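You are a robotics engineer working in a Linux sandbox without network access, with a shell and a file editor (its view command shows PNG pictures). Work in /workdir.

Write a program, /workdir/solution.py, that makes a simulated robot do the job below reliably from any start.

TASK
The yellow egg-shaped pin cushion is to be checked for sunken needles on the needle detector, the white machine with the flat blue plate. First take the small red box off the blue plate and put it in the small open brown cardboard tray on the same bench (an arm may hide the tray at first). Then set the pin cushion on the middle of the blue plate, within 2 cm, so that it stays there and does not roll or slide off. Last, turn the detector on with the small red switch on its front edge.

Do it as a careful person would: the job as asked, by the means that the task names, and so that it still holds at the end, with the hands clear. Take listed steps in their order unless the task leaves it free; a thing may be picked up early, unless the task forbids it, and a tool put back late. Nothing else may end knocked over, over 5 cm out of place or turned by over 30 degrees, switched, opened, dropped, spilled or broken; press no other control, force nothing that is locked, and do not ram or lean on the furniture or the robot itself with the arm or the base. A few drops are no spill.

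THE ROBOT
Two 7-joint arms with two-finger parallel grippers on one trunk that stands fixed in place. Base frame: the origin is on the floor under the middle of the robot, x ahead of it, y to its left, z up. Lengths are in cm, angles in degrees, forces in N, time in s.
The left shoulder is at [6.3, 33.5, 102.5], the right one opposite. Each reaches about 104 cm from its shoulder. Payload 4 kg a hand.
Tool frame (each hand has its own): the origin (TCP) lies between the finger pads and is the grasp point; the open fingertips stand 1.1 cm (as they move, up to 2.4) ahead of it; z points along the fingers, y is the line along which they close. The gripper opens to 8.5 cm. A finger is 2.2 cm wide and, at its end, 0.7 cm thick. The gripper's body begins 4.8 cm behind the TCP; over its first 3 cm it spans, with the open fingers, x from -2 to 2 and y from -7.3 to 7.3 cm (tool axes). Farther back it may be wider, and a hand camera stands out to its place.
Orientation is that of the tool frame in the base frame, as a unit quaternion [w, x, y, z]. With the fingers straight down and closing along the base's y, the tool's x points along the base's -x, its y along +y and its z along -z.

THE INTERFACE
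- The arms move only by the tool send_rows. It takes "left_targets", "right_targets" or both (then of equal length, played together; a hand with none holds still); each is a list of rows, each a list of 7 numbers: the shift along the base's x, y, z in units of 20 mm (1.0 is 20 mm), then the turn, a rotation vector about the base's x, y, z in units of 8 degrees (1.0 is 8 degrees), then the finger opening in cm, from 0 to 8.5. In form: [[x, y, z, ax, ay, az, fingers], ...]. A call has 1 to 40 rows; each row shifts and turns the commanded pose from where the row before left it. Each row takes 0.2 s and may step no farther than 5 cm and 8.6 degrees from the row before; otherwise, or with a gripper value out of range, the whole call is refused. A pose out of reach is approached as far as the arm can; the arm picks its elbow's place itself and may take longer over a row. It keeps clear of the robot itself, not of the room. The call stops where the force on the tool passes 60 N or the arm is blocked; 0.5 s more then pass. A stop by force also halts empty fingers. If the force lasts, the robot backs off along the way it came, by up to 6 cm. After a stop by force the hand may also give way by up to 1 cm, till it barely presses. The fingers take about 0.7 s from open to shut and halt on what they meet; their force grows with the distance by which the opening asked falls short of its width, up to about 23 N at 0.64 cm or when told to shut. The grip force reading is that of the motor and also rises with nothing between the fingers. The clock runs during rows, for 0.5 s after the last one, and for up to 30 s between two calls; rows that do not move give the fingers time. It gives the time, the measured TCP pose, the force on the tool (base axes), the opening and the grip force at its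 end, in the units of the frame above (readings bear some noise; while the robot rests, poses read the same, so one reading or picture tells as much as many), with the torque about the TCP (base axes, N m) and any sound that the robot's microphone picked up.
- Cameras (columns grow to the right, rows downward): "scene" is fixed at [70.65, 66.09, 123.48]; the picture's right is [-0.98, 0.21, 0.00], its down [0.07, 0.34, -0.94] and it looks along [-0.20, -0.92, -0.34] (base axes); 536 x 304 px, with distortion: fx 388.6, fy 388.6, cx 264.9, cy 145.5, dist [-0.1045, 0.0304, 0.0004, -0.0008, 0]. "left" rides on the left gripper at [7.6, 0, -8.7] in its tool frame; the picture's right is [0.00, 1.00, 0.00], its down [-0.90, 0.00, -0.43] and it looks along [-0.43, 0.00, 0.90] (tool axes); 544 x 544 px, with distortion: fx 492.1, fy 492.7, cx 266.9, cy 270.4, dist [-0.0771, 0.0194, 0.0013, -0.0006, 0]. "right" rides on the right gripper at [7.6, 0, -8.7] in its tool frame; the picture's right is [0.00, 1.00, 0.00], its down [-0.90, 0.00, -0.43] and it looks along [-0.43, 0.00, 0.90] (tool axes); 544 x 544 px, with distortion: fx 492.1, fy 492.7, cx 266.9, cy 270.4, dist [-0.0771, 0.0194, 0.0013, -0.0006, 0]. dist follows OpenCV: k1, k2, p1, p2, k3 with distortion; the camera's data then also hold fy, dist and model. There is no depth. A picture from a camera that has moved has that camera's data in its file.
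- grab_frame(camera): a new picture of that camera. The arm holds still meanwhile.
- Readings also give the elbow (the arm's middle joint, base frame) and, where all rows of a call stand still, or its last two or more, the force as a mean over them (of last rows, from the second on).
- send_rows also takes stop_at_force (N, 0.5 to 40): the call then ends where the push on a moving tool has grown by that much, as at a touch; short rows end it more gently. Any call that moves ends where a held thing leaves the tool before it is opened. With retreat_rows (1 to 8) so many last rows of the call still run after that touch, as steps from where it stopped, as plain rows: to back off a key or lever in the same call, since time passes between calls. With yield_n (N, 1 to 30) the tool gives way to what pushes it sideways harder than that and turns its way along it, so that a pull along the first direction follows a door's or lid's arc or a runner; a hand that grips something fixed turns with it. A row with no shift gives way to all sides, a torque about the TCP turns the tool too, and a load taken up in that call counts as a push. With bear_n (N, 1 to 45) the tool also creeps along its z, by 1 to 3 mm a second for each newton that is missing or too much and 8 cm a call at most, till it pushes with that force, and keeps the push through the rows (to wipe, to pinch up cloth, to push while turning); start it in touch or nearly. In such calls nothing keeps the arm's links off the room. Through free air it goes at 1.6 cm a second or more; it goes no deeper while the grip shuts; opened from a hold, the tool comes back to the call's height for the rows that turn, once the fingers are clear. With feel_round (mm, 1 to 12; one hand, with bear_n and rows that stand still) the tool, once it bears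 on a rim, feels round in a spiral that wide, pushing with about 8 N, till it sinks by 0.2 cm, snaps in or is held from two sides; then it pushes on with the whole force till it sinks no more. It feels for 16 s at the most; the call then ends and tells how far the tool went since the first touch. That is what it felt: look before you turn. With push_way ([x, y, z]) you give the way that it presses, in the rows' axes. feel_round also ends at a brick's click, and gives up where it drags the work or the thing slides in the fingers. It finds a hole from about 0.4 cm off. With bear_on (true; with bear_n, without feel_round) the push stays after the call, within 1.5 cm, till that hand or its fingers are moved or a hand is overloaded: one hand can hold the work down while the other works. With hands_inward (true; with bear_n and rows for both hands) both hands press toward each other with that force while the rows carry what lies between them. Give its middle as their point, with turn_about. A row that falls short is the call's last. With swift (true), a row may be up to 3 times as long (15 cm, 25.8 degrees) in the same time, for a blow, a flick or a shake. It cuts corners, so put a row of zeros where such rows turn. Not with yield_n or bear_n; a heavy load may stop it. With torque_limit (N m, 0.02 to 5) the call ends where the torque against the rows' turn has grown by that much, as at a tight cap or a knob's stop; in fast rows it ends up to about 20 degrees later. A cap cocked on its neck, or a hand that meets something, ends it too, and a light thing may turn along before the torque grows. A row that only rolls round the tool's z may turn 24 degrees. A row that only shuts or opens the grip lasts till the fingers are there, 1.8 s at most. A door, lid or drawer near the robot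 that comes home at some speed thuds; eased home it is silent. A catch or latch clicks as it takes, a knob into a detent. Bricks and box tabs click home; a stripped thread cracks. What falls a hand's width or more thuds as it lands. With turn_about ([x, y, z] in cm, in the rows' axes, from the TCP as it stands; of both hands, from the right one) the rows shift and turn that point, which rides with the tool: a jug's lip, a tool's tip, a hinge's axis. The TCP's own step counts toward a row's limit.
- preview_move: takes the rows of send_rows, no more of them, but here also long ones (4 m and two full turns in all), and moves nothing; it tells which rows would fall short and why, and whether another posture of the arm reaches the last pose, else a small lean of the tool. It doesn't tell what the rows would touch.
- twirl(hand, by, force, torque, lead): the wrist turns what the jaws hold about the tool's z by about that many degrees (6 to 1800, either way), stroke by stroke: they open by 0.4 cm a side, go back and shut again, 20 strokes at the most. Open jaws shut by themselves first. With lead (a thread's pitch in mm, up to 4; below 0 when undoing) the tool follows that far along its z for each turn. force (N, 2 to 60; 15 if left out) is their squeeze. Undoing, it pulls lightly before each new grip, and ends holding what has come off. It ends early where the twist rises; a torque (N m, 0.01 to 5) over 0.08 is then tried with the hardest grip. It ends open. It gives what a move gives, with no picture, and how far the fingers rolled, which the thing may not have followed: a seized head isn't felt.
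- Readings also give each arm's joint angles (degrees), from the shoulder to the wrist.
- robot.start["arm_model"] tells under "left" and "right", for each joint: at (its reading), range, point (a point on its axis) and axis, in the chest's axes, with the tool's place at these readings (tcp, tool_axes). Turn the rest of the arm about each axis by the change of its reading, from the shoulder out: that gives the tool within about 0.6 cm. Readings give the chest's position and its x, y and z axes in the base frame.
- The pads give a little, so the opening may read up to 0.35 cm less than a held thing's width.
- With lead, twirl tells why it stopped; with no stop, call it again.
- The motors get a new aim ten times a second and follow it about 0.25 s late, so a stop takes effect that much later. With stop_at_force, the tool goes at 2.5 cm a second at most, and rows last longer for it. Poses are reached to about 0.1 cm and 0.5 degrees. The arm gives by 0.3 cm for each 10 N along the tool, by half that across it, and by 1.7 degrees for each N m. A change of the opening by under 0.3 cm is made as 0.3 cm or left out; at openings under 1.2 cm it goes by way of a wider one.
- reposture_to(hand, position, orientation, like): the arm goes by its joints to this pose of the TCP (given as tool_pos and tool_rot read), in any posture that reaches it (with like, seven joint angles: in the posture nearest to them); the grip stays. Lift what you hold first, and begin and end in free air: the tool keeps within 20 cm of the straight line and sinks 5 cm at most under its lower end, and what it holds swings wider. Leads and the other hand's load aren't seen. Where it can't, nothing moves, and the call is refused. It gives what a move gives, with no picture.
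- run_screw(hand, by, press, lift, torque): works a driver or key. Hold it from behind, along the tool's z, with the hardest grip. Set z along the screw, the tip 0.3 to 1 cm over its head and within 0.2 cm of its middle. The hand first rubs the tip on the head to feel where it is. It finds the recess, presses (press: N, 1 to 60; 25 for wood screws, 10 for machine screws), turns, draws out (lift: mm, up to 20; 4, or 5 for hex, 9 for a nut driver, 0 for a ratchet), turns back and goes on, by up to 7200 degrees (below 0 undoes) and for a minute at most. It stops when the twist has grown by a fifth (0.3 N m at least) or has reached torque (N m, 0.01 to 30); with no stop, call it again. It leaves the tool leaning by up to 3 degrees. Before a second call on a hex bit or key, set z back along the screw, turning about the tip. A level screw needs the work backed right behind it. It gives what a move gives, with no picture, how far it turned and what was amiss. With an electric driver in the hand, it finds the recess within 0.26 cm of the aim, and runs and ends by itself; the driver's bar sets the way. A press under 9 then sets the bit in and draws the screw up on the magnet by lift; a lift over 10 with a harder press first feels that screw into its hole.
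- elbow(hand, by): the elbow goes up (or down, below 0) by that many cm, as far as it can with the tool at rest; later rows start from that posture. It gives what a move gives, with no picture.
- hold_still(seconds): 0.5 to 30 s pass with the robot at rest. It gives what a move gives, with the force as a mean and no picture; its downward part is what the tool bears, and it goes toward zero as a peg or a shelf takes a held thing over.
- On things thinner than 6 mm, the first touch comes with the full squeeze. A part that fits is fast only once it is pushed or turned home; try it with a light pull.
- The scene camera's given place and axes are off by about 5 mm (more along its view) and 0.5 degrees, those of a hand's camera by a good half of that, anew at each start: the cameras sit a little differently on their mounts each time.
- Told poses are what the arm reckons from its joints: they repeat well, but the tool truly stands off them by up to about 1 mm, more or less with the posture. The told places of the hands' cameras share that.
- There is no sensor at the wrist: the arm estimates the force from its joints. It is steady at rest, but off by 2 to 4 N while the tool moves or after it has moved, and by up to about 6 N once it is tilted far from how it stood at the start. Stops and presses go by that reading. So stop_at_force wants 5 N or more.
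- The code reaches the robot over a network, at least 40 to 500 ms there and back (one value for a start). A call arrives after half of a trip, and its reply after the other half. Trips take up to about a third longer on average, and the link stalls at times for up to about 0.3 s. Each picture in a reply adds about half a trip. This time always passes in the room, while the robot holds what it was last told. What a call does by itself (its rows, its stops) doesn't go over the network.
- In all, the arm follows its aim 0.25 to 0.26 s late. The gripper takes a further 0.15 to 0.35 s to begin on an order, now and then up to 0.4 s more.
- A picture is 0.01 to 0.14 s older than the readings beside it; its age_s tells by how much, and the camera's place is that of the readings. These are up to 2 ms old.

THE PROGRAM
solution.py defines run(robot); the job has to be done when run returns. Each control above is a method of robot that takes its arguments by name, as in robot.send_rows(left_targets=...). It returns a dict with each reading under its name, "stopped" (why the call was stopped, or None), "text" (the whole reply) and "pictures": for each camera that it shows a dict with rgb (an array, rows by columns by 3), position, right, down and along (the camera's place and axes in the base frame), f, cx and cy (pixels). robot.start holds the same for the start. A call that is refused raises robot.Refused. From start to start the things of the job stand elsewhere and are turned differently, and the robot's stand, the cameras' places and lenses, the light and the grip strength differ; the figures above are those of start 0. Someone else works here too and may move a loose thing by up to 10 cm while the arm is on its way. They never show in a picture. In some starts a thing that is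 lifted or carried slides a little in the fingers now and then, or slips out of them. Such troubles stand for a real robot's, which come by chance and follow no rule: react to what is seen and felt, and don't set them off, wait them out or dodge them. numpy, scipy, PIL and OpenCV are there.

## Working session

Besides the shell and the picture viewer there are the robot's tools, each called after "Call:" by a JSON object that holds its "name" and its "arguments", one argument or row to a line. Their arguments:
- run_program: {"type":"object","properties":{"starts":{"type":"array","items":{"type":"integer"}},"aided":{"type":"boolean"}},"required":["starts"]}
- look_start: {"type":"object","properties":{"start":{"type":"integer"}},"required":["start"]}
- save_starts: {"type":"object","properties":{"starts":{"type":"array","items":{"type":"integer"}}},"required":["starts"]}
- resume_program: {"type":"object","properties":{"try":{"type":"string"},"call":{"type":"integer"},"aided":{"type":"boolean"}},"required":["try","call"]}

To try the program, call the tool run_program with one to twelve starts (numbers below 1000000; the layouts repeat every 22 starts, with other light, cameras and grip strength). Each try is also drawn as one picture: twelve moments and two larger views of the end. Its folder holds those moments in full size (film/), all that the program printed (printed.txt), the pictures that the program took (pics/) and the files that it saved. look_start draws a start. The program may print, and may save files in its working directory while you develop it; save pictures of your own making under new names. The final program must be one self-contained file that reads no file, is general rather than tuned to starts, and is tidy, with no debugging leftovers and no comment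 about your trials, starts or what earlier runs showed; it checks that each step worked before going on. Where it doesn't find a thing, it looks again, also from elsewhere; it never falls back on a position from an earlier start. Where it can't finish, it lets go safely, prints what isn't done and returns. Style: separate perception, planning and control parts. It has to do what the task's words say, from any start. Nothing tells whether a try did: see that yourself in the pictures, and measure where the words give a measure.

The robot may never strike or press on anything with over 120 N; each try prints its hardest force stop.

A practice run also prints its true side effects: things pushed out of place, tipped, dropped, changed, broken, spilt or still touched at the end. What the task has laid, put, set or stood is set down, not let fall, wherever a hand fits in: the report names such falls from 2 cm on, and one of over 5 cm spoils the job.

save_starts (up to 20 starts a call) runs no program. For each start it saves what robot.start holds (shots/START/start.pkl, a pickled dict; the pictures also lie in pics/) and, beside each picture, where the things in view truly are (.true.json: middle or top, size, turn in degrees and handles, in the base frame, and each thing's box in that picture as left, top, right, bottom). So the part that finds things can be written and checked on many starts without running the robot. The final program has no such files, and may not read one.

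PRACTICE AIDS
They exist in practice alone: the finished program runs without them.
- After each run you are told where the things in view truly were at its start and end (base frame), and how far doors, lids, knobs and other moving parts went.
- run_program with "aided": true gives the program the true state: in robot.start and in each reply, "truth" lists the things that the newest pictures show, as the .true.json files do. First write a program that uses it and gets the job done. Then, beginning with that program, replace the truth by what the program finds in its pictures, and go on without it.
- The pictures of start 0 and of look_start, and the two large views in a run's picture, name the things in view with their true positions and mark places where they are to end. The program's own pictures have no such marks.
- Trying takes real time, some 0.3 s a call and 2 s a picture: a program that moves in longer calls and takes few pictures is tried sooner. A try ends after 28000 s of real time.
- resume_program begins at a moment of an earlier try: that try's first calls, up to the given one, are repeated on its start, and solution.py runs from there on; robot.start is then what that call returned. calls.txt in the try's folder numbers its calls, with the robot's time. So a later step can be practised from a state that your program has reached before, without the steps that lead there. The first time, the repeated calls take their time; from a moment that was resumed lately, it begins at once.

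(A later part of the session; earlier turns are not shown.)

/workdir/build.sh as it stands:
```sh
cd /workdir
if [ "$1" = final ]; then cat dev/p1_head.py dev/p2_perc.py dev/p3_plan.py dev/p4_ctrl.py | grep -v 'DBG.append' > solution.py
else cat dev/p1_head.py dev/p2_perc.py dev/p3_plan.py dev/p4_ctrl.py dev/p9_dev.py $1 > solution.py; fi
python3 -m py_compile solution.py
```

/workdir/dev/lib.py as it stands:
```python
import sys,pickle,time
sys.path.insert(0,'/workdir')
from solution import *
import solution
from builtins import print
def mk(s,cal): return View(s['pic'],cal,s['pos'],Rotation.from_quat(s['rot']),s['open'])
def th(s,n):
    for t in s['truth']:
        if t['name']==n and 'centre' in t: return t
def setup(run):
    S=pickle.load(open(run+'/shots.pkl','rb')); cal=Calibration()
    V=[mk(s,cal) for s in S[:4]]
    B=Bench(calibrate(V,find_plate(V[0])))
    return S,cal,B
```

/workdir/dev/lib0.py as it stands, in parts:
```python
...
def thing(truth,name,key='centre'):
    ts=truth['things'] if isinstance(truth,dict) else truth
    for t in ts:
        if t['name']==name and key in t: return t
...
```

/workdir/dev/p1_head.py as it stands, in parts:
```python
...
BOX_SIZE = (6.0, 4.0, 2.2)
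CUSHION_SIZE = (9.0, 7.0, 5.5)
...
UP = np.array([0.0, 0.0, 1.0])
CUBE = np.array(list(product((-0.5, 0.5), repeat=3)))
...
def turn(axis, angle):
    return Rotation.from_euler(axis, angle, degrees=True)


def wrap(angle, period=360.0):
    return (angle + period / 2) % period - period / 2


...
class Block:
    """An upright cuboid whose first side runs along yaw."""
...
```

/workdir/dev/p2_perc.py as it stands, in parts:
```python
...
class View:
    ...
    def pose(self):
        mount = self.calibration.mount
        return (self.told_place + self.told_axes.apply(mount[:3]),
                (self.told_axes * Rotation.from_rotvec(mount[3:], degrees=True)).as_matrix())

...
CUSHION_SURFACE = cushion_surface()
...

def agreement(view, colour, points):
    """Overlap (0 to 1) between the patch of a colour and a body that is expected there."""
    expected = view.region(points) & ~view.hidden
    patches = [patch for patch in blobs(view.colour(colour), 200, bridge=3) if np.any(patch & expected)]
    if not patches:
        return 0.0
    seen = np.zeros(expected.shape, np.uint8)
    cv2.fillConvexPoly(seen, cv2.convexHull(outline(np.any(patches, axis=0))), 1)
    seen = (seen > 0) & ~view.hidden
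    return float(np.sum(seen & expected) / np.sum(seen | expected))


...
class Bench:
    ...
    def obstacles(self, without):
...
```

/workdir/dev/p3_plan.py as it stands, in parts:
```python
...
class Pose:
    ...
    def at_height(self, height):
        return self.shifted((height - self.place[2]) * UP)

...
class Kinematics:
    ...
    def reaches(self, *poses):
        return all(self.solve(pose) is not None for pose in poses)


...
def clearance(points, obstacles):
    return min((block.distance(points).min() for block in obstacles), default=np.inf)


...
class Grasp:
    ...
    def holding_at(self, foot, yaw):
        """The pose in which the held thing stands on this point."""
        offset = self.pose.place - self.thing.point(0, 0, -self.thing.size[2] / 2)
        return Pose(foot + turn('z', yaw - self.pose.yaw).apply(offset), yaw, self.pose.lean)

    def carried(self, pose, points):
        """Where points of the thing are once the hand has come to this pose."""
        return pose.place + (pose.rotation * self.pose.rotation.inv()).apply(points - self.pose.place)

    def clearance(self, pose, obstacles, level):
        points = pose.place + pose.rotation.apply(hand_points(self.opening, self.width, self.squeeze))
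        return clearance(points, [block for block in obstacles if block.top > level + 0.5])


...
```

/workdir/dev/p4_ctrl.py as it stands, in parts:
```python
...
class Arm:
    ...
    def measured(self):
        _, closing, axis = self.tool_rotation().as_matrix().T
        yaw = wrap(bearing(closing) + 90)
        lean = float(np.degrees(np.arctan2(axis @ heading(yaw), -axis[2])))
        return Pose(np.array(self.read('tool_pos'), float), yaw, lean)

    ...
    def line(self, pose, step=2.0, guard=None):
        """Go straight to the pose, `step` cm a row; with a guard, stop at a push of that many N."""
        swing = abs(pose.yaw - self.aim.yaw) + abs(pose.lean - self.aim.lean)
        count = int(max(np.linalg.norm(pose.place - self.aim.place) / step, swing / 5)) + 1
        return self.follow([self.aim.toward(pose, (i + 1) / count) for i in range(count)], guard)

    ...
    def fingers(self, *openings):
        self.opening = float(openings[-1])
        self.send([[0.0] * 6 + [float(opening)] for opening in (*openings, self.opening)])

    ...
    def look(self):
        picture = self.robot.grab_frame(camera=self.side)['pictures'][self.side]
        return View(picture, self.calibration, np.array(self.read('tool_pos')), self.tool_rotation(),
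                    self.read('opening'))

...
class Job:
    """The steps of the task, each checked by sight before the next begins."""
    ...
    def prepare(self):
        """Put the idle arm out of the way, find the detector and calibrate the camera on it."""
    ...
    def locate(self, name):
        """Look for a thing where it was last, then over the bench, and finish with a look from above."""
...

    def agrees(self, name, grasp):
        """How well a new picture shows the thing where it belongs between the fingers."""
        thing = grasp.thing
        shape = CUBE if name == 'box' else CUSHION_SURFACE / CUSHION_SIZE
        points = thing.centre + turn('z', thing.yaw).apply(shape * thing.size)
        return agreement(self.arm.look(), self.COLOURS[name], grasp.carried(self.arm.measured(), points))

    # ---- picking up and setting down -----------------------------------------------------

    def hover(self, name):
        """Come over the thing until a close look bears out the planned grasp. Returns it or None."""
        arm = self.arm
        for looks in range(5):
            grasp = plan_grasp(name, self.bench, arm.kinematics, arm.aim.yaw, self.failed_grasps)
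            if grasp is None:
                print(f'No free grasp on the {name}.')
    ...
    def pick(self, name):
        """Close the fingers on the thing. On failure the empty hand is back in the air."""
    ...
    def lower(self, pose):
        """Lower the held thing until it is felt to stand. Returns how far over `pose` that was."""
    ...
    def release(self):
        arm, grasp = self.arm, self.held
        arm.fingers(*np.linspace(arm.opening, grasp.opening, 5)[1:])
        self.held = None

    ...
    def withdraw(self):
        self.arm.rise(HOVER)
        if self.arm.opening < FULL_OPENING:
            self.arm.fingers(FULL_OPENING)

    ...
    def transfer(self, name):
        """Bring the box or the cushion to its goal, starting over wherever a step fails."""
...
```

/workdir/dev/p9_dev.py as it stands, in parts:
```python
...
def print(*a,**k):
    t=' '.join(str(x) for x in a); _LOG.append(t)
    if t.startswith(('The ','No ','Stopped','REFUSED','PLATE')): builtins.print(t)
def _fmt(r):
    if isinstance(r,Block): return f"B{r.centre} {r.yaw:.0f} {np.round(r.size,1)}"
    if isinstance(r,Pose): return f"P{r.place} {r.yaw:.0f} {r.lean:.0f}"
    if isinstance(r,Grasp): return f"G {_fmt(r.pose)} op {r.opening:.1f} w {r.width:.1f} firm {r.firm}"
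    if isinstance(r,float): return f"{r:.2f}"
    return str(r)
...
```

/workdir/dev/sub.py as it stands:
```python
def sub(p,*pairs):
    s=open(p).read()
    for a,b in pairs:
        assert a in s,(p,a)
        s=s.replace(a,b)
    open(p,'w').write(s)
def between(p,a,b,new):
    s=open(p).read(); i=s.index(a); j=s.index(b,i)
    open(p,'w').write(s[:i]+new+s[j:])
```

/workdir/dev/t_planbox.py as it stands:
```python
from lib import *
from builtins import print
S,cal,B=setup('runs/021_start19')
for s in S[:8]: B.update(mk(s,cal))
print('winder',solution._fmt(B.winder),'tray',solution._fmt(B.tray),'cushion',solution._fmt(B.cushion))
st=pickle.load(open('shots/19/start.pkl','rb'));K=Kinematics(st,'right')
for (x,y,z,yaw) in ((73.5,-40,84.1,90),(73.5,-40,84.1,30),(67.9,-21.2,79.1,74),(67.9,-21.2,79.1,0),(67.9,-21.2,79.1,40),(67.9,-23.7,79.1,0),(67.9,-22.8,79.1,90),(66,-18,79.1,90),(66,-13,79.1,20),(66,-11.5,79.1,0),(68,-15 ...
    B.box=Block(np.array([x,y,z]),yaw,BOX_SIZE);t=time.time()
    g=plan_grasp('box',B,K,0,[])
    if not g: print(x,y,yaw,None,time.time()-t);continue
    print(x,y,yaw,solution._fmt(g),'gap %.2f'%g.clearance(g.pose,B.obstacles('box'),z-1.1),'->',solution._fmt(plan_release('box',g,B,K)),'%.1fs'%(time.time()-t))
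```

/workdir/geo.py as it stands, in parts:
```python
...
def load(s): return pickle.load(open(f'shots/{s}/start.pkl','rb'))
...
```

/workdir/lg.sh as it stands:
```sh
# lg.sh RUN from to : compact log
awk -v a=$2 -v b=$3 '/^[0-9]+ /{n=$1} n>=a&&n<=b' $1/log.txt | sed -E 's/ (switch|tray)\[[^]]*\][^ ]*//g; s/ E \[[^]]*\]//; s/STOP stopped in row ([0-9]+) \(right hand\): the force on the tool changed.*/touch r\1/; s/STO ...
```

```bash
cd /workdir && sed -i "s#shots/19/#shots/0/#" dev/t_planbox.py && python3 dev/t_planbox.py 2>&1 | tail -30
```

```text
winder B[77.96 -2.58 81.  ] 90 [28.7 14.8  5.8] tray B[61.19 -1.68 80.6 ] 90 [17. 13.  5.] cushion B[ 59.16 -17.89  80.85] 180 [9.  7.  5.5]
73.5 -40 90 G P[ 73.1  -40.    85.51] 0 16 op 8.5 w 6.0 firm True gap 12.50 -> P[60.78 -1.68 80.91] 0 16 1.1s
73.5 -40 30 G P[ 73.07 -40.25  85.84] 30 16 op 6.5 w 4.0 firm True gap 12.82 -> P[60.69 -1.68 81.24] 0 16 0.6s
67.9 -21.2 74 G P[ 67.76 -21.68  80.84] 74 16 op 5.2 w 4.0 firm True gap 0.52 -> P[60.69 -1.68 81.24] 0 16 1.4s
67.9 -21.2 0 G P[ 67.9  -22.4   80.51] 90 16 op 8.5 w 6.0 firm True gap 0.58 -> P[59.98 -1.68 80.91] 0 16 1.4s
67.9 -21.2 40 G P[ 69.   -20.28  80.76] 40 -8 op 5.2 w 4.0 firm True gap 0.90 -> P[62.62 -1.68 81.16] 0 -8 1.3s
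67.9 -23.7 0 G P[ 67.9  -23.3   80.51] -90 16 op 7.2 w 6.0 firm True gap 0.70 -> P[60.78 -1.68 80.91] 0 16 1.3s
67.9 -22.8 90 G P[ 67.9  -22.66  80.71] -90 5 op 6.5 w 4.0 firm True gap 0.93 -> P[61.05 -1.68 81.11] 0 5 1.2s
66 -18 90 G P[ 65.89 -18.    80.36] 0 5 op 7.2 w 6.0 firm True gap 0.97 -> P[61.08 -1.68 80.77] 0 5 1.2s
66 -13 20 None 1.0961763858795166
66 -11.5 0 None 1.0721194744110107
68 -15 90 G P[ 68.69 -15.    81.06] 0 5 op 7.2 w 6.0 firm True gap -0.18 -> P[61.88 -1.68 81.47] 0 5 1.4s
60 -23.8 0 G P[ 60.   -23.69  80.36] -90 5 op 8.5 w 6.0 firm True gap 0.33 -> P[61.08 -1.68 80.77] 0 5 1.3s
73 -21 0 G P[ 73.   -21.4   80.51] 90 16 op 8.5 w 6.0 firm True gap 1.64 -> P[60.78 -1.68 80.91] 0 16 1.3s
73 -21 90 G P[ 73.   -21.5   80.84] 90 16 op 6.5 w 4.0 firm True gap 1.65 -> P[60.69 -1.68 81.24] 0 16 1.3s
73 -23.8 0 G P[ 73.   -23.4   80.51] -90 16 op 8.5 w 6.0 firm True gap 0.94 -> P[60.78 -1.68 80.91] 0 16 1.2s
52 -25 50 G P[ 51.29 -25.85  80.88] 50 32 op 6.5 w 4.0 firm True gap 1.01 -> P[60.08 -1.68 81.28] 0 32 0.9s
85 -40 90 G P[ 84.35 -40.    85.56] 0 24 op 8.5 w 6.0 firm True gap 5.30 -> P[60.54 -1.68 80.97] 0 24 0.7s
87 -40 90 G P[ 86.35 -40.    85.56] 0 24 op 8.5 w 6.0 firm True gap 3.30 -> P[60.54 -1.68 80.97] 0 24 0.7s
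86 -40 0 G P[ 85.21 -40.    85.88] 0 24 op 6.5 w 4.0 firm True gap 4.34 -> P[60.39 -1.68 81.29] 0 24 0.7s
```

```bash
cd /workdir && bash build.sh
```

```text
(no output)
```

Call:
{"name": "resume_program", "arguments": {
  "try": "020_start19",
  "call": 123
}}

```text
start 19: the program ran to its end; ended at 466 s after 83 calls; force stops 0; side effects: none; picture: runs/023_start19/film.png
truly, at the start (base frame, cm): hook box middle [73.5, -40.0, 84.1], turned -90.0 degrees; bits tray top [61.1, -1.8, 78.5], turned -91.0 degrees; pin cushion middle [59.0, -18.0, 80.7], turned -90.0 degrees; needle detector plate top [73.5, -40.0, 83.0], turned -90.0 degrees; needle detector power switch middle [54.9, -50.0, 80.1], turned to -0.0 degrees (shut 0.0, open 50.0); jacket on a hanger middle [22.7, -72.1, 109.1], turned -92.0 degrees; bagged skirt middle [64.0, -69.0, 79.6], turned -87.0 degrees; jacket on a hanger middle [14.6, -72.2, 109.1], turned -89.0 degrees; skirt on a hanger middle [8.6, -72.1, 112.9], turned -90.0 degrees; bits tray middle [61.1, -1.8, 80.5], turned -91.0 degrees; work ticket middle [51.5, -28.0, 78.1], its own corners [[49.5, -24.2, 78.0], [48.5, -31.1, 78.0], [53.5, -31.8, 78.0], [54.5, -24.9, 78.0]], 100% lying open; empty spool middle [56.0, 13.0, 79.2], turned -90.0 degrees; skirt on a hanger middle [2.7, -72.0, 112.9], turned -88.0 degrees
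truly, at the end (base frame, cm): hook box middle [61.0, -1.9, 79.4], turned -88.0 degrees; bits tray top [61.1, -1.8, 78.5], turned -91.0 degrees; pin cushion middle [73.5, -39.8, 85.7], turned -95.0 degrees; needle detector plate top [73.5, -40.0, 83.0], turned -90.0 degrees; needle detector power switch middle [54.9, -50.0, 81.5], turned to 50.0 degrees (shut 0.0, open 50.0); needle detector middle [78.5, -40.0, 84.2], turned -90.0 degrees; sixth row fourth notion drawer middle [98.7, -33.7, 117.0], slid to 0.0 (shut 0.0, open 12.8); sixth row fifth notion drawer middle [98.7, -47.5, 117.0], slid to 0.0 (shut 0.0, open 12.8); fifth row fourth notion drawer middle [98.7, -33.7, 126.3], slid to 0.0 (shut 0.0, open 12.8); fifth row fifth notion drawer middle [98.7, -47.5, 126.3], slid to 0.0 (shut 0.0, open 12.8); sixth row third notion drawer middle [98.7, -19.9, 117.0], slid to 0.0 (shut 0.0, open 12.8); work ticket middle [51.5, -28.0, 78.1], its own corners [[49.5, -24.2, 78.0], [48.5, -31.1, 78.0], [53.5, -31.8, 78.0], [54.5, -24.9, 78.0]], 100% lying open; sixth row sixth notion drawer middle [98.7, -61.3, 117.0], slid to 0.0 (shut 0.0, open 12.8); take-up turntable middle [78.5, -11.0, 83.9], turned to 0.0 degrees (shut 0.0, open 360.0); ribbon winder zero key middle [70.7, -11.0, 81.0], slid to -0.0 (shut 0.0, open 0.4); fifth row third notion drawer middle [98.7, -19.9, 126.3], slid to 0.0 (shut 0.0, open 12.8)
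truly, parts that move: needle detector power switch turns from 0 (shut) to 50 (open) degrees: -0 at the start, -0 to 50 on the way, 50 at the end; ribbon winder zero key slides from 0 (shut) to 4 (open) mm: -0 at the start, -0 to -0 on the way, -0 at the end; take-up turntable turns from 0 (shut) to 360 (open) degrees: 0 at the start, 0 to 0 on the way, 0 at the end; ribbon winder crank turns from 0 (shut) to 360 (open) degrees: 0 at the start, 0 to 0 on the way, 0 at the end; sixth row fourth notion drawer slides from 0 (shut) to 128 (open) mm: 0 at the start, 0 to 0 on the way, 0 at the end; sixth row fifth notion drawer slides from 0 (shut) to 128 (open) mm: 0 at the start, 0 to 0 on the way, 0 at the end; sixth row third notion drawer slides from 0 (shut) to 128 (open) mm: 0 at the start, 0 to 0 on the way, 0 at the end; sixth row sixth notion drawer slides from 0 (shut) to 128 (open) mm: 0 at the start, 0 to 0 on the way, 0 at the end
```

```bash
cd /workdir && bash lg.sh runs/023_start19 10 42
```

```text
10 PIC4
 box B[61.42 -1.49 79.65] 87 [6. 4. 2.2] 
 cushion B[ 59.21 -17.89 81. ] 180 [9. 7. 5.5] 
11 repo 291.3 [57.54, -1.74, 102.45] F [-0.2, -0.5, -1.8] op 8.48 0.0 
12 PIC5
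 box B[61.33 -1.59 79.65] 87 [6. 4. 2.2] 
13 repo 293.4 [57.59, -1.59, 101.45] F [-1.7, 0.0, 0.1] op 8.48 0.1 
14 PIC6
 box B[61.34 -1.6 79.65] 87 [6. 4. 2.2] 
 plan_grasp G P[60.94 -1.58 81.06] -3 16 op 7.2 w 6.0 firm True 
15 repo 297.3 [60.94, -1.55, 91.01] F [1.0, -1.6, 0.2] op 8.52 0.0 
16 PIC7
 box B[61.43 -1.68 79.65] 85 [6. 4. 2.2] 
 plan_grasp G P[61.03 -1.65 81.06] -5 16 op 7.2 w 6.0 firm True 
17 send 300.6 [60.91, -1.56, 91.04] F [0.7, -1.5, -0.2] op 7.21 0.0 
18 send 301.6 [61.06, -1.66, 91.09] F [0.0, -0.5, -0.2] op 7.21 0.0 
19 send 306.5 [60.99, -1.72, 81.01] F [-0.3, -2.4, 1.3] op 7.21 0.1 
20 PIC8
 agreement 0.91 
21 send 308.4 [60.99, -1.67, 81.06] F [0.7, -1.5, 0.7] op 6.21 0.0 
22 hold 310.4 [60.99, -1.69, 81.08] F [0.7, -1.5, 0.6] op 6.21 0.1 
23 send 312.1 [60.98, -1.69, 81.09] F [0.7, -1.5, 1.0] op 6.04 3.0 
24 hold 314.1 [60.98, -1.69, 81.09] F [0.6, -1.5, 1.0] op 6.04 2.7 
25 send 315.6 [60.98, -1.68, 81.11] F [0.6, -1.5, 1.9] op 6.0 14.1 
26 hold 317.6 [60.98, -1.68, 81.11] F [0.9, -1.5, 1.3] op 6.0 14.6 
27 send 320.4 [61.01, -1.68, 88.28] F [1.3, -1.2, -2.0] op 6.0 14.1 
28 send 322.2 [60.9, -1.89, 88.15] F [0.4, 0.0, -0.9] op 6.0 14.9 
29 PIC9
 shows_tray True [(0.95)]
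30 send 326.3 [60.89, -1.9, 82.89] F [0.6, 0.5, 0.2] op 5.97 14.8 
31 send 330.2 [60.9, -1.86, 81.11] F [0.9, 1.6, 1.9] op 5.97 14.5 touch r16
32 send 331.3 [60.91, -1.85, 81.11] F [0.6, 1.3, 2.1] op 5.97 14.3 
33 hold 333.3 [60.91, -1.85, 81.11] F [0.8, 1.3, 1.5] op 5.97 14.0 
34 send 335.9 [60.9, -1.94, 81.09] F [2.1, 1.8, 1.2] op 7.28 0.1 
35 send 338.1 [60.87, -1.91, 91.11] F [0.2, 0.5, -2.1] op 7.28 0.1 
36 send 339.7 [60.87, -1.9, 91.13] F [0.1, 0.9, -1.9] op 8.52 0.0 
37 repo 341.3 [57.65, -1.96, 102.65] F [1.6, -2.3, -2.1] op 8.52 0.0 
38 PIC10
 box B[61.25 -1.82 79.65] 92 [6. 4. 2.2] 
Done: put the red box in the tray.
39 repo 344.7 [55.49, -17.91, 102.81] F [1.6, 1.2, -0.8] op 8.52 0.0 
40 PIC11
 cushion B[ 59.23 -17.92 81. ] 178 [9. 7. 5.5] 
 plan_grasp G P[ 59.15 -17.92 81.3 ] -2 15 op 8.5 w 7.0 firm True 
41 repo 349.9 [59.13, -17.93, 91.3] F [0.5, 1.3, 0.2] op 8.52 0.1 
42 PIC12
 cushion B[ 59.26 -18. 81. ] 179 [9. 7. 5.5] 
 plan_grasp G P[ 59.36 -18. 80.63] -1 15 op 7.6 w 7.0 firm True 
```

View /workdir/runs/023_start19/film.png

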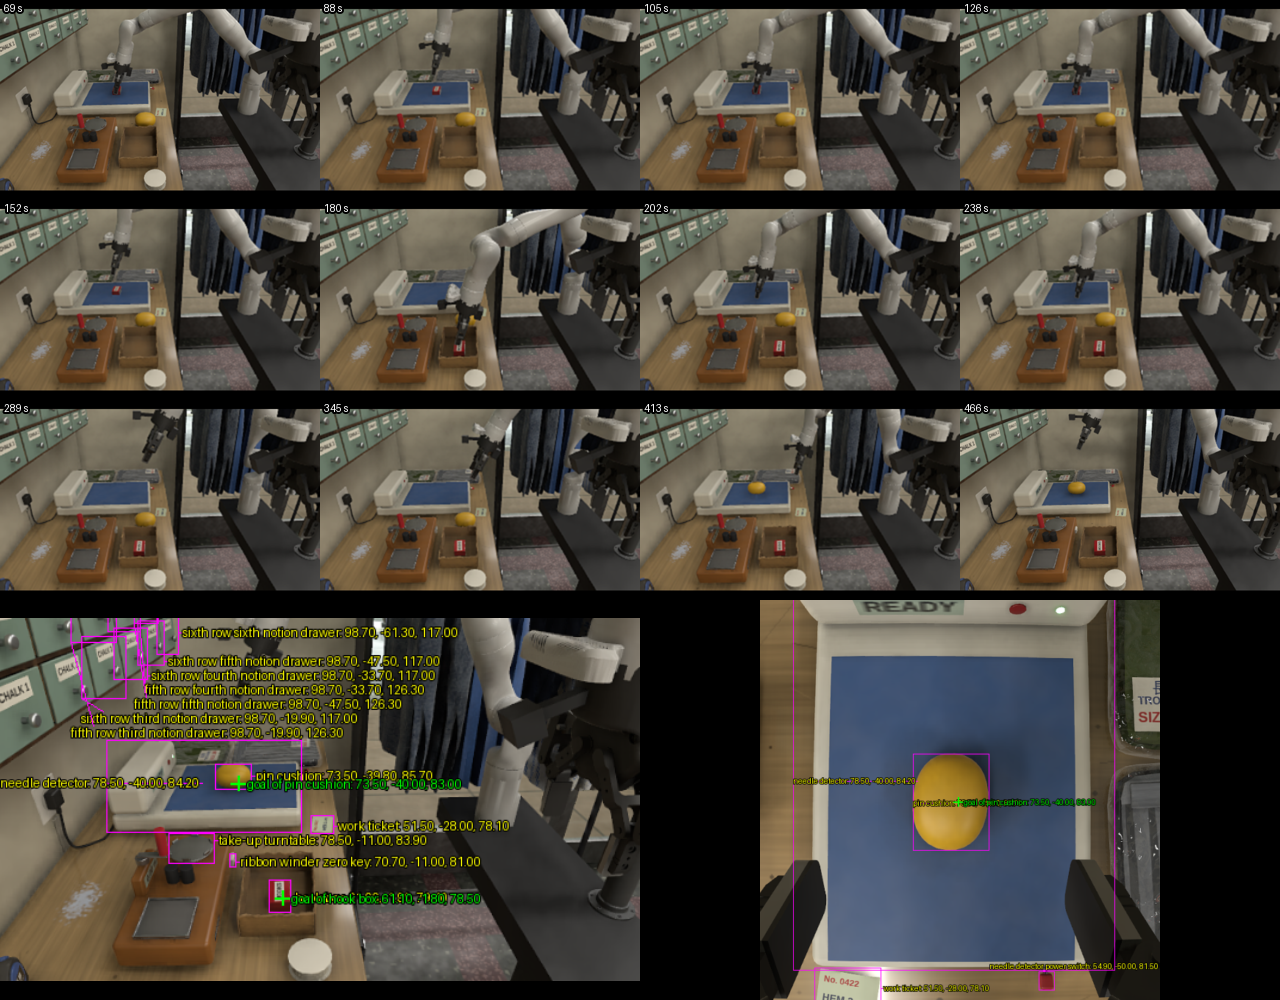

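```bash
cd /workdir && cat > dev/x_gap.py <<'EOF'

def _run(robot):
    job=Job(robot); arm=job.arm
    job.prepare(); job.locate('tray')
    for spot,byaw in (((67.9,-21.2),74),((66.8,-19.0),90),((73,-21.5),20)):
        job.failed_grasps=[]; job.locate('box')
        g=None
        for k in range(3):
            if job.pick('box'): g=job.held; break
            job.locate('box')
        if g is None: builtins.print('no pick'); return
        foot=np.array([*spot,job.bench.level]); best=None
        for half in (0,180):
            yaw=wrap(g.pose.yaw+byaw-g.thing.yaw+half)
            p=g.holding_at(foot,yaw); gap=replace(g,opening=g.width+1.0).clearance(p,job.bench.obstacles('box'),foot[2])
            if abs(yaw)<125 and arm.kinematics.reaches(p) and (best is None or gap>best[0]): best=(gap,p)
        builtins.print('spot',spot,'gap',best[0],_fmt(best[1]))
        p=best[1]
        job.held=replace(g,opening=g.width+1.0)
        arm.line(arm.aim.at_height(90.),0.8); arm.line(p.at_height(90.)); job.lower(p); job.release(); job.withdraw()
        job.bench.box=replace(job.bench.box,centre=foot+UP)
        job.transfer('box')
        builtins.print('in tray')
EOF
bash build.sh dev/x_gap.py
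```

```text
(no output)
```

Call:
{"name": "run_program", "arguments": {
  "starts": [19],
  "aided": true
}}

```text
start 19: the program ran to its end; ended at 403 s after 174 calls; force stops 0; side effects: none; picture: runs/024_start19/film.png
truly, at the start (base frame, cm): hook box middle [73.5, -40.0, 84.1], turned -90.0 degrees; bits tray top [61.1, -1.8, 78.5], turned -91.0 degrees; pin cushion middle [59.0, -18.0, 80.7], turned -90.0 degrees; needle detector plate top [73.5, -40.0, 83.0], turned -90.0 degrees; needle detector power switch middle [54.9, -50.0, 80.1], turned to -0.0 degrees (shut 0.0, open 50.0); jacket on a hanger middle [22.7, -72.1, 109.1], turned -92.0 degrees; bagged skirt middle [64.0, -69.0, 79.6], turned -87.0 degrees; jacket on a hanger middle [14.6, -72.2, 109.1], turned -89.0 degrees; skirt on a hanger middle [8.6, -72.1, 112.9], turned -90.0 degrees; bits tray middle [61.1, -1.8, 80.5], turned -91.0 degrees; work ticket middle [51.5, -28.0, 78.1], its own corners [[49.5, -24.2, 78.0], [48.5, -31.1, 78.0], [53.5, -31.8, 78.0], [54.5, -24.9, 78.0]], 100% lying open; empty spool middle [56.0, 13.0, 79.2], turned -90.0 degrees; skirt on a hanger middle [2.7, -72.0, 112.9], turned -88.0 degrees
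truly, at the end (base frame, cm): hook box middle [61.1, -1.7, 79.4], turned 90.0 degrees; bits tray top [61.1, -1.8, 78.5], turned -91.0 degrees; pin cushion middle [53.7, -17.9, 80.7], turned -89.0 degrees; needle detector plate top [73.5, -40.0, 83.0], turned -90.0 degrees; bits tray middle [61.1, -1.8, 80.5], turned -91.0 degrees; ribbon winder zero key middle [70.7, -11.0, 81.0], slid to -0.0 (shut 0.0, open 0.4); ribbon winder crank middle [81.8, -2.0, 90.5], turned to 0.0 degrees (shut 0.0, open 360.0); empty spool middle [56.0, 13.0, 79.2], turned -90.0 degrees; take-up turntable middle [78.5, -11.0, 83.9], turned to 0.0 degrees (shut 0.0, open 360.0); ribbon winder middle [78.5, -2.0, 82.7], turned -90.0 degrees; blazer button middle [57.7, 20.8, 78.5], turned -60.0 degrees; shirt button middle [54.3, 20.8, 78.5], turned -43.0 degrees; blazer button middle [57.7, 24.0, 78.5], turned -27.0 degrees; button dish middle [56.0, 24.0, 78.6], turned -90.0 degrees; work ticket middle [51.5, -28.0, 78.1], its own corners [[49.5, -24.2, 78.0], [48.5, -31.1, 78.0], [53.5, -31.8, 78.0], [54.5, -24.9, 78.0]], 100% lying open; sixth row second notion drawer middle [98.7, -6.1, 117.0], slid to 0.0 (shut 0.0, open 12.8)
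truly, parts that move: needle detector power switch turns from 0 (shut) to 50 (open) degrees: -0 at the start, -0 to -0 on the way, -0 at the end; ribbon winder zero key slides from 0 (shut) to 4 (open) mm: -0 at the start, -0 to -0 on the way, -0 at the end; take-up turntable turns from 0 (shut) to 360 (open) degrees: 0 at the start, 0 to 0 on the way, 0 at the end; sixth row fourth notion drawer slides from 0 (shut) to 128 (open) mm: 0 at the start, 0 to 0 on the way, 0 at the end; sixth row fifth notion drawer slides from 0 (shut) to 128 (open) mm: 0 at the start, 0 to 0 on the way, 0 at the end; sixth row third notion drawer slides from 0 (shut) to 128 (open) mm: 0 at the start, 0 to 0 on the way, 0 at the end; ribbon winder crank turns from 0 (shut) to 360 (open) degrees: 0 at the start, 0 to 0 on the way, 0 at the end; fifth row fourth notion drawer slides from 0 (shut) to 128 (open) mm: 0 at the start, 0 to 0 on the way, 0 at the end
spot (67.9, -21.2) gap -0.5261358399077807 P[ 67.51 -21.09  80.66] -16 16
in tray
spot (66.8, -19.0) gap -0.7901687942854131 P[ 66.8 -19.5  81. ] 90 16
The box slipped out of the fingers.
in tray
spot (73, -21.5) gap -0.16806785764089227 P[ 73.14 -21.88  80.66] 110 16
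in tray
```

```bash
cd /workdir && bash lg.sh runs/024_start19 28 174 | grep -E "PIC|plan_grasp|The |No |LEFT|touch|STOP|spot|agree" | cut -c1-120
```

```text
30 send 86.7 [67.47, -21.16, 81.06] F [1.0, 0.2, 2.6] op 5.92 12.5 touch r14
35 PIC9 box[67.7, -21.2, 79.1]-106.0/0 cushion[59.0, -18.0, 80.7]-90.0/0
 plan_grasp G P[ 67.8 -21.62 81. ] 75 16 op 5.2 w 4.0 firm True 
37 PIC10 box[67.7, -21.2, 79.1]-106.0/0 cushion[59.0, -18.0, 80.7]-90.0/0
 plan_grasp G P[ 67.76 -21.57 81. ] 74 16 op 5.2 w 4.0 firm True 
41 PIC11 box[67.7, -21.2, 79.1]-106.0/0 cushion[53.7, -17.9, 80.7]-89.0/0
 agreement 0.96 
50 PIC12 box[61.2, -1.6, 87.2]-179.0/0 cushion[53.7, -17.9, 80.7]-89.0/0
52 send 136.2 [60.9, -1.65, 81.37] F [1.3, 1.2, 0.6] op 3.96 12.9 touch r15
59 PIC13 box[61.2, -1.6, 79.4]-180.0/0 cushion[53.7, -17.9, 80.7]-89.0/0
61 PIC14 box[61.2, -1.6, 79.4]-180.0/0 cushion[53.7, -17.9, 80.7]-89.0/0
 plan_grasp G P[60.92 -1.55 81.3 ] 1 16 op 6.5 w 4.0 firm True 
63 PIC15 box[61.2, -1.6, 79.4]-180.0/0 cushion[53.7, -17.9, 80.7]-89.0/0
 plan_grasp G P[60.93 -1.66 81.3 ] 2 16 op 6.5 w 4.0 firm True 
67 PIC16 box[61.2, -1.6, 79.4]-180.0/0 cushion[53.7, -17.9, 80.7]-89.0/0
 agreement 0.90 
77 send 189.7 [66.9, -19.48, 80.92] F [3.5, 0.7, 0.7] op 4.0 12.9 touch r17
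82 PIC17 box[66.9, -19.1, 79.1]-91.0/0 cushion[53.7, -17.9, 80.7]-89.0/0
 plan_grasp G P[ 67.05 -19.56 81. ] 89 16 op 6.5 w 4.0 firm True 
84 PIC18 box[66.9, -19.1, 79.1]-91.0/0 cushion[53.7, -17.9, 80.7]-89.0/0
 plan_grasp G P[ 67.02 -19.52 81. ] 89 16 op 6.5 w 4.0 firm True 
88 PIC19 box[66.9, -19.1, 79.1]-91.0/0 cushion[53.7, -17.9, 80.7]-89.0/0
 agreement 0.95 
96 send 233.2 [66.02, -16.69, 89.24] F [2.1, 1.8, 0.0] op 3.43 0.1 LEFT r3
The box slipped out of the fingers.
105 PIC20 box[66.4, -18.2, 79.1]-97.0/0 cushion[53.7, -17.9, 80.7]-89.0/0
 plan_grasp G P[ 66.15 -18.06 80.66] -7 16 op 7.2 w 6.0 firm True 
107 PIC21 box[66.4, -18.2, 79.1]-97.0/0 cushion[53.7, -17.9, 80.7]-89.0/0
 plan_grasp G P[ 66.16 -18.12 80.66] -8 16 op 7.2 w 6.0 firm True 
111 PIC22 box[66.4, -18.2, 79.1]-97.0/0 cushion[53.7, -17.9, 80.7]-89.0/0
 agreement 0.93 
120 PIC23 box[60.9, -1.7, 87.3]-89.0/0 cushion[53.7, -17.9, 80.7]-89.0/0
122 send 288.9 [60.7, -1.72, 81.05] F [1.4, 0.0, 2.0] op 5.92 12.8 touch r14
129 PIC24 box[60.9, -1.7, 79.4]-90.0/0 cushion[53.7, -17.9, 80.7]-89.0/0
131 PIC25 box[60.9, -1.7, 79.4]-90.0/0 cushion[53.7, -17.9, 80.7]-89.0/0
 plan_grasp G P[60.66 -1.64 80.96] 1 16 op 7.2 w 6.0 firm True 
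133 PIC26 box[60.9, -1.7, 79.4]-90.0/0 cushion[53.7, -17.9, 80.7]-89.0/0
 plan_grasp G P[60.69 -1.71 80.96] -1 16 op 7.2 w 6.0 firm True 
137 PIC27 box[60.9, -1.7, 79.4]-90.0/0 cushion[53.7, -17.9, 80.7]-89.0/0
 agreement 0.92 
147 send 341.1 [73.03, -22.0, 80.73] F [3.1, 0.4, 2.5] op 5.97 12.4 touch r15
152 PIC28 box[72.9, -21.8, 79.1]20.0/0 cushion[53.7, -17.9, 80.7]-89.0/0
 plan_grasp G P[ 73.05 -21.64 80.52] -69 5 op 7.2 w 6.0 firm True 
154 PIC29 box[72.9, -21.8, 79.1]20.0/0 cushion[53.7, -17.9, 80.7]-89.0/0
 plan_grasp G P[ 73.01 -21.66 80.52] -69 5 op 8.5 w 6.0 firm True 
157 PIC30 box[72.9, -21.8, 79.1]20.0/0 cushion[53.7, -17.9, 80.7]-89.0/0
 agreement 0.72 
166 PIC31 box[61.1, -1.7, 87.3]90.0/0 cushion[53.7, -17.9, 80.7]-89.0/0
168 send 392.2 [61.02, -1.73, 80.84] F [1.0, 0.8, 1.7] op 5.92 12.4 touch r15
174 PIC32 box[61.1, -1.7, 79.4]90.0/0 cushion[53.7, -17.9, 80.7]-89.0/0
```

```bash
cd /workdir && bash lg.sh runs/024_start19 26 48 | cut -c1-120; bash lg.sh runs/024_start19 86 104 | cut -c1-120; cat > /tmp/v.py <<'EOF'
import pickle,numpy as np,cv2
S=pickle.load(open('runs/024_start19/shots.pkl','rb'))
ims=[S[i]['pic']['rgb'][...,::-1] for i in (10,11,19,30)]
cv2.imwrite('v/gap.png',np.vstack([np.hstack(ims[:2]),np.hstack(ims[2:])]))
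EOF
python3 /tmp/v.py; ls runs/024_start19/film
```

```text
26 hold 74.4 [73.29, -40.06, 85.71] F [1.4, 0.0, -0.8] op 5.97 12.8 
27 send 76.4 [73.23, -40.03, 90.0] F [1.9, 1.4, -2.1] op 5.97 12.1 
28 send 79.2 [67.43, -21.14, 89.98] F [-0.5, 0.6, -0.3] op 5.92 12.1 
29 send 83.2 [67.49, -21.18, 82.49] F [1.3, 0.7, 1.6] op 5.92 12.2 
30 send 86.7 [67.47, -21.16, 81.06] F [1.0, 0.2, 2.6] op 5.92 12.5 touch r14
31 send 88.4 [67.5, -20.74, 80.99] F [0.0, 3.3, -2.0] op 6.95 0.0 
32 send 90.6 [67.49, -21.14, 91.15] F [0.7, 2.7, -3.4] op 7.04 0.0 
33 send 92.2 [67.49, -21.16, 91.1] F [0.2, 2.5, -3.4] op 8.52 0.0 
34 repo 94.0 [64.18, -21.15, 100.92] F [0.2, 1.9, -1.6] op 8.52 0.0 
35 PIC9 box[67.7, -21.2, 79.1]-106.0/0 cushion[59.0, -18.0, 80.7]-90.0/0
 box B[ 67.93 -21.13 79.26] 75 [6. 4. 2.2] 
 cushion B[ 59.2 -17.93 80.91] 176 [9. 7. 5.5] 
 plan_grasp G P[ 67.8 -21.62 81. ] 75 16 op 5.2 w 4.0 firm True 
36 repo 101.7 [67.81, -21.62, 91.02] F [1.6, -0.9, 0.5] op 8.52 0.0 
37 PIC10 box[67.7, -21.2, 79.1]-106.0/0 cushion[59.0, -18.0, 80.7]-90.0/0
 box B[ 67.9 -21.09 79.26] 74 [6. 4. 2.2] 
 plan_grasp G P[ 67.76 -21.57 81. ] 74 16 op 5.2 w 4.0 firm True 
38 send 105.0 [67.81, -21.62, 91.03] F [1.6, -1.0, 0.6] op 5.24 0.1 
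39 send 106.0 [67.76, -21.55, 91.02] F [1.1, -1.1, 1.1] op 5.24 0.1 
40 send 110.9 [67.77, -21.6, 80.95] F [1.9, 0.1, 1.8] op 5.2 0.0 
41 PIC11 box[67.7, -21.2, 79.1]-106.0/0 cushion[53.7, -17.9, 80.7]-89.0/0
 agreement 0.96 
42 send 112.9 [67.77, -21.6, 81.0] F [1.8, 0.1, 1.7] op 4.23 0.1 
43 hold 114.8 [67.77, -21.6, 81.0] F [1.7, 0.2, 1.8] op 4.23 0.1 
44 send 116.5 [67.79, -21.6, 80.99] F [1.5, 0.2, 1.8] op 3.96 3.5 
45 hold 118.5 [67.79, -21.61, 80.99] F [1.5, 0.3, 1.8] op 3.96 3.3 
46 send 119.9 [67.8, -21.61, 81.0] F [1.4, 0.1, 1.8] op 3.96 13.0 
47 hold 121.9 [67.8, -21.61, 81.0] F [1.8, 0.1, 1.8] op 3.96 13.3 
48 send 124.9 [67.75, -21.61, 89.24] F [2.0, 0.6, -1.9] op 3.96 12.9 
86 send 213.5 [67.04, -19.56, 91.01] F [3.4, 0.0, 2.7] op 6.53 0.1 
87 send 218.4 [67.02, -19.48, 80.98] F [1.2, 0.3, 0.1] op 6.53 0.0 
88 PIC19 box[66.9, -19.1, 79.1]-91.0/0 cushion[53.7, -17.9, 80.7]-89.0/0
 agreement 0.95 
89 send 220.4 [66.99, -19.48, 80.95] F [1.4, 0.2, 0.1] op 4.23 0.0 
90 hold 222.3 [66.99, -19.48, 80.95] F [1.4, 0.1, 0.0] op 4.23 0.1 
91 send 223.5 [66.99, -19.48, 80.95] F [1.4, 0.3, 0.1] op 3.96 3.7 
92 hold 225.5 [66.99, -19.48, 80.95] F [1.4, 0.3, 0.1] op 3.96 3.8 
93 send 227.1 [66.99, -19.48, 80.96] F [1.3, 0.1, 0.3] op 3.96 12.9 
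94 hold 229.0 [66.99, -19.48, 80.96] F [1.4, 0.1, 0.5] op 3.96 12.7 
95 send 232.0 [67.01, -19.51, 89.26] F [1.2, -0.6, -0.8] op 3.96 13.0 
96 send 233.2 [66.02, -16.69, 89.24] F [2.1, 1.8, 0.0] op 3.43 0.1 LEFT r3
97 send 234.4 [66.03, -16.76, 89.21] F [2.2, 1.1, -0.8] op 3.43 0.0 
98 hold 236.4 [66.04, -16.76, 89.22] F [2.1, 1.1, -0.7] op 3.43 0.1 
99 send 238.0 [66.05, -16.64, 89.22] F [1.5, 1.1, -0.2] op 3.16 0.1 
100 hold 240.1 [66.05, -16.64, 89.23] F [1.5, 1.3, -0.3] op 3.16 0.1 
The box slipped out of the fingers.
101 send 242.8 [66.05, -16.64, 89.23] F [1.4, 1.3, -0.3] op 6.56 0.0 
102 send 245.0 [66.02, -16.72, 99.33] F [1.8, 1.0, 0.3] op 6.56 0.0 
103 send 246.7 [66.03, -16.7, 99.29] F [1.9, 0.9, 0.3] op 8.52 0.0 
104 repo 251.8 [63.34, -19.09, 101.02] F [2.0, 2.7, -1.6] op 8.52 0.2 
00_0s.png
01_30s.png
02_53s.png
03_74s.png
04_94s.png
05_125s.png
06_151s.png
07_190s.png
08_226s.png
09_282s.png
10_333s.png
11_403s.png
```

View /workdir/v/gap.png

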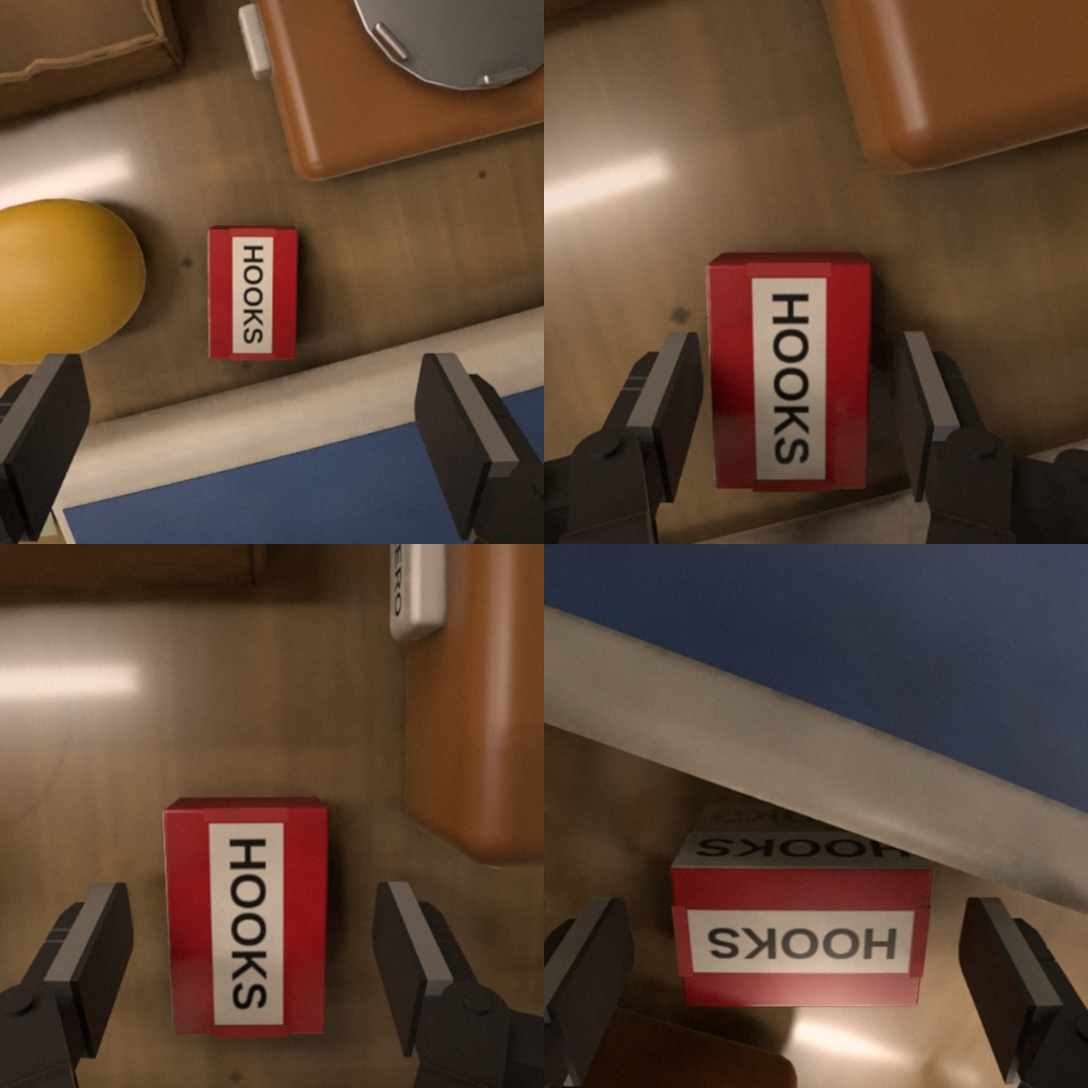

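```bash
cd /workdir && cat > /tmp/e2.py <<'EOF'
import sys; sys.path.insert(0,'/workdir/dev')
from sub import sub, between
between('dev/p4_ctrl.py','    def agrees(self, name, grasp):','    # ---- picking up','''    def agrees(self, name, grasp):
        """How well a new picture shows the thing where it belongs between the fingers."""
        view, pose = self.arm.look(), self.arm.measured()
        return max(agreement(view, self.COLOURS[name], grasp.carried(pose, points))
                   for points in coloured_parts(name, grasp.thing))

''')
sub('dev/p2_perc.py',('''def agreement(view, colour, points):''','''def coloured_parts(name, thing):
    """Clouds of points that may show in the thing's colour; white labels can leave the box one red face."""
    faces = [CUBE[CUBE[:, axis] == side] for axis, side in product(range(3), (-0.5, 0.5))]
    shapes = [CUBE, *faces] if name == 'box' else [CUSHION_SURFACE / CUSHION_SIZE]
    return [thing.centre + turn('z', thing.yaw).apply(shape * thing.size) for shape in shapes]


def agreement(view, colour, points):'''))
EOF
python3 /tmp/e2.py && bash build.sh && cat > /tmp/t.py <<'EOF'
import sys; sys.path.insert(0,'/workdir/dev')
from lib import *
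from builtins import print
S,cal,B=setup('runs/024_start19')
for i in (8,11,16,19,22,27,30):
    s=S[i]; v=mk(s,cal); t=th(s,'hook box'); c=np.array(t['centre'])+[0.2,0,0.15]
    out=[]
    for d in ([0,0,0],[1,0,0],[-1,0,0],[0,1,0],[0,-1,0],[2,0,0],[-2,0,0],[0,2,0],[0,-2,0],[3,0,0],[-3,0,0],[0,3,0],[0,-3,0]):
        b=Block(c+d,t['yaw'],BOX_SIZE); t0=time.time()
        out.append(max(agreement(v,'red',p) for p in coloured_parts('box',b)))
    print(i,np.round(out,2),round(time.time()-t0,2))
EOF
python3 /tmp/t.py
```

```text
8 [0.91 0.66 0.66 0.7  0.72 0.38 0.48 0.54 0.56 0.19 0.29 0.39 0.4 ] 0.02
11 [0.97 0.65 0.67 0.71 0.68 0.39 0.42 0.47 0.53 0.19 0.25 0.3  0.38] 0.02
16 [0.94 0.72 0.77 0.61 0.6  0.51 0.61 0.39 0.38 0.35 0.49 0.21 0.2 ] 0.03
19 [0.95 0.6  0.63 0.75 0.73 0.37 0.41 0.53 0.58 0.19 0.23 0.36 0.46] 0.03
22 [0.92 0.62 0.7  0.79 0.73 0.36 0.51 0.61 0.56 0.18 0.32 0.43 0.39] 0.02
27 [0.91 0.62 0.71 0.74 0.76 0.36 0.51 0.57 0.59 0.18 0.32 0.41 0.42] 0.03
30 [0.88 0.63 0.64 0.69 0.58 0.44 0.48 0.65 0.31 0.28 0.42 0.41 0.26] 0.03
```

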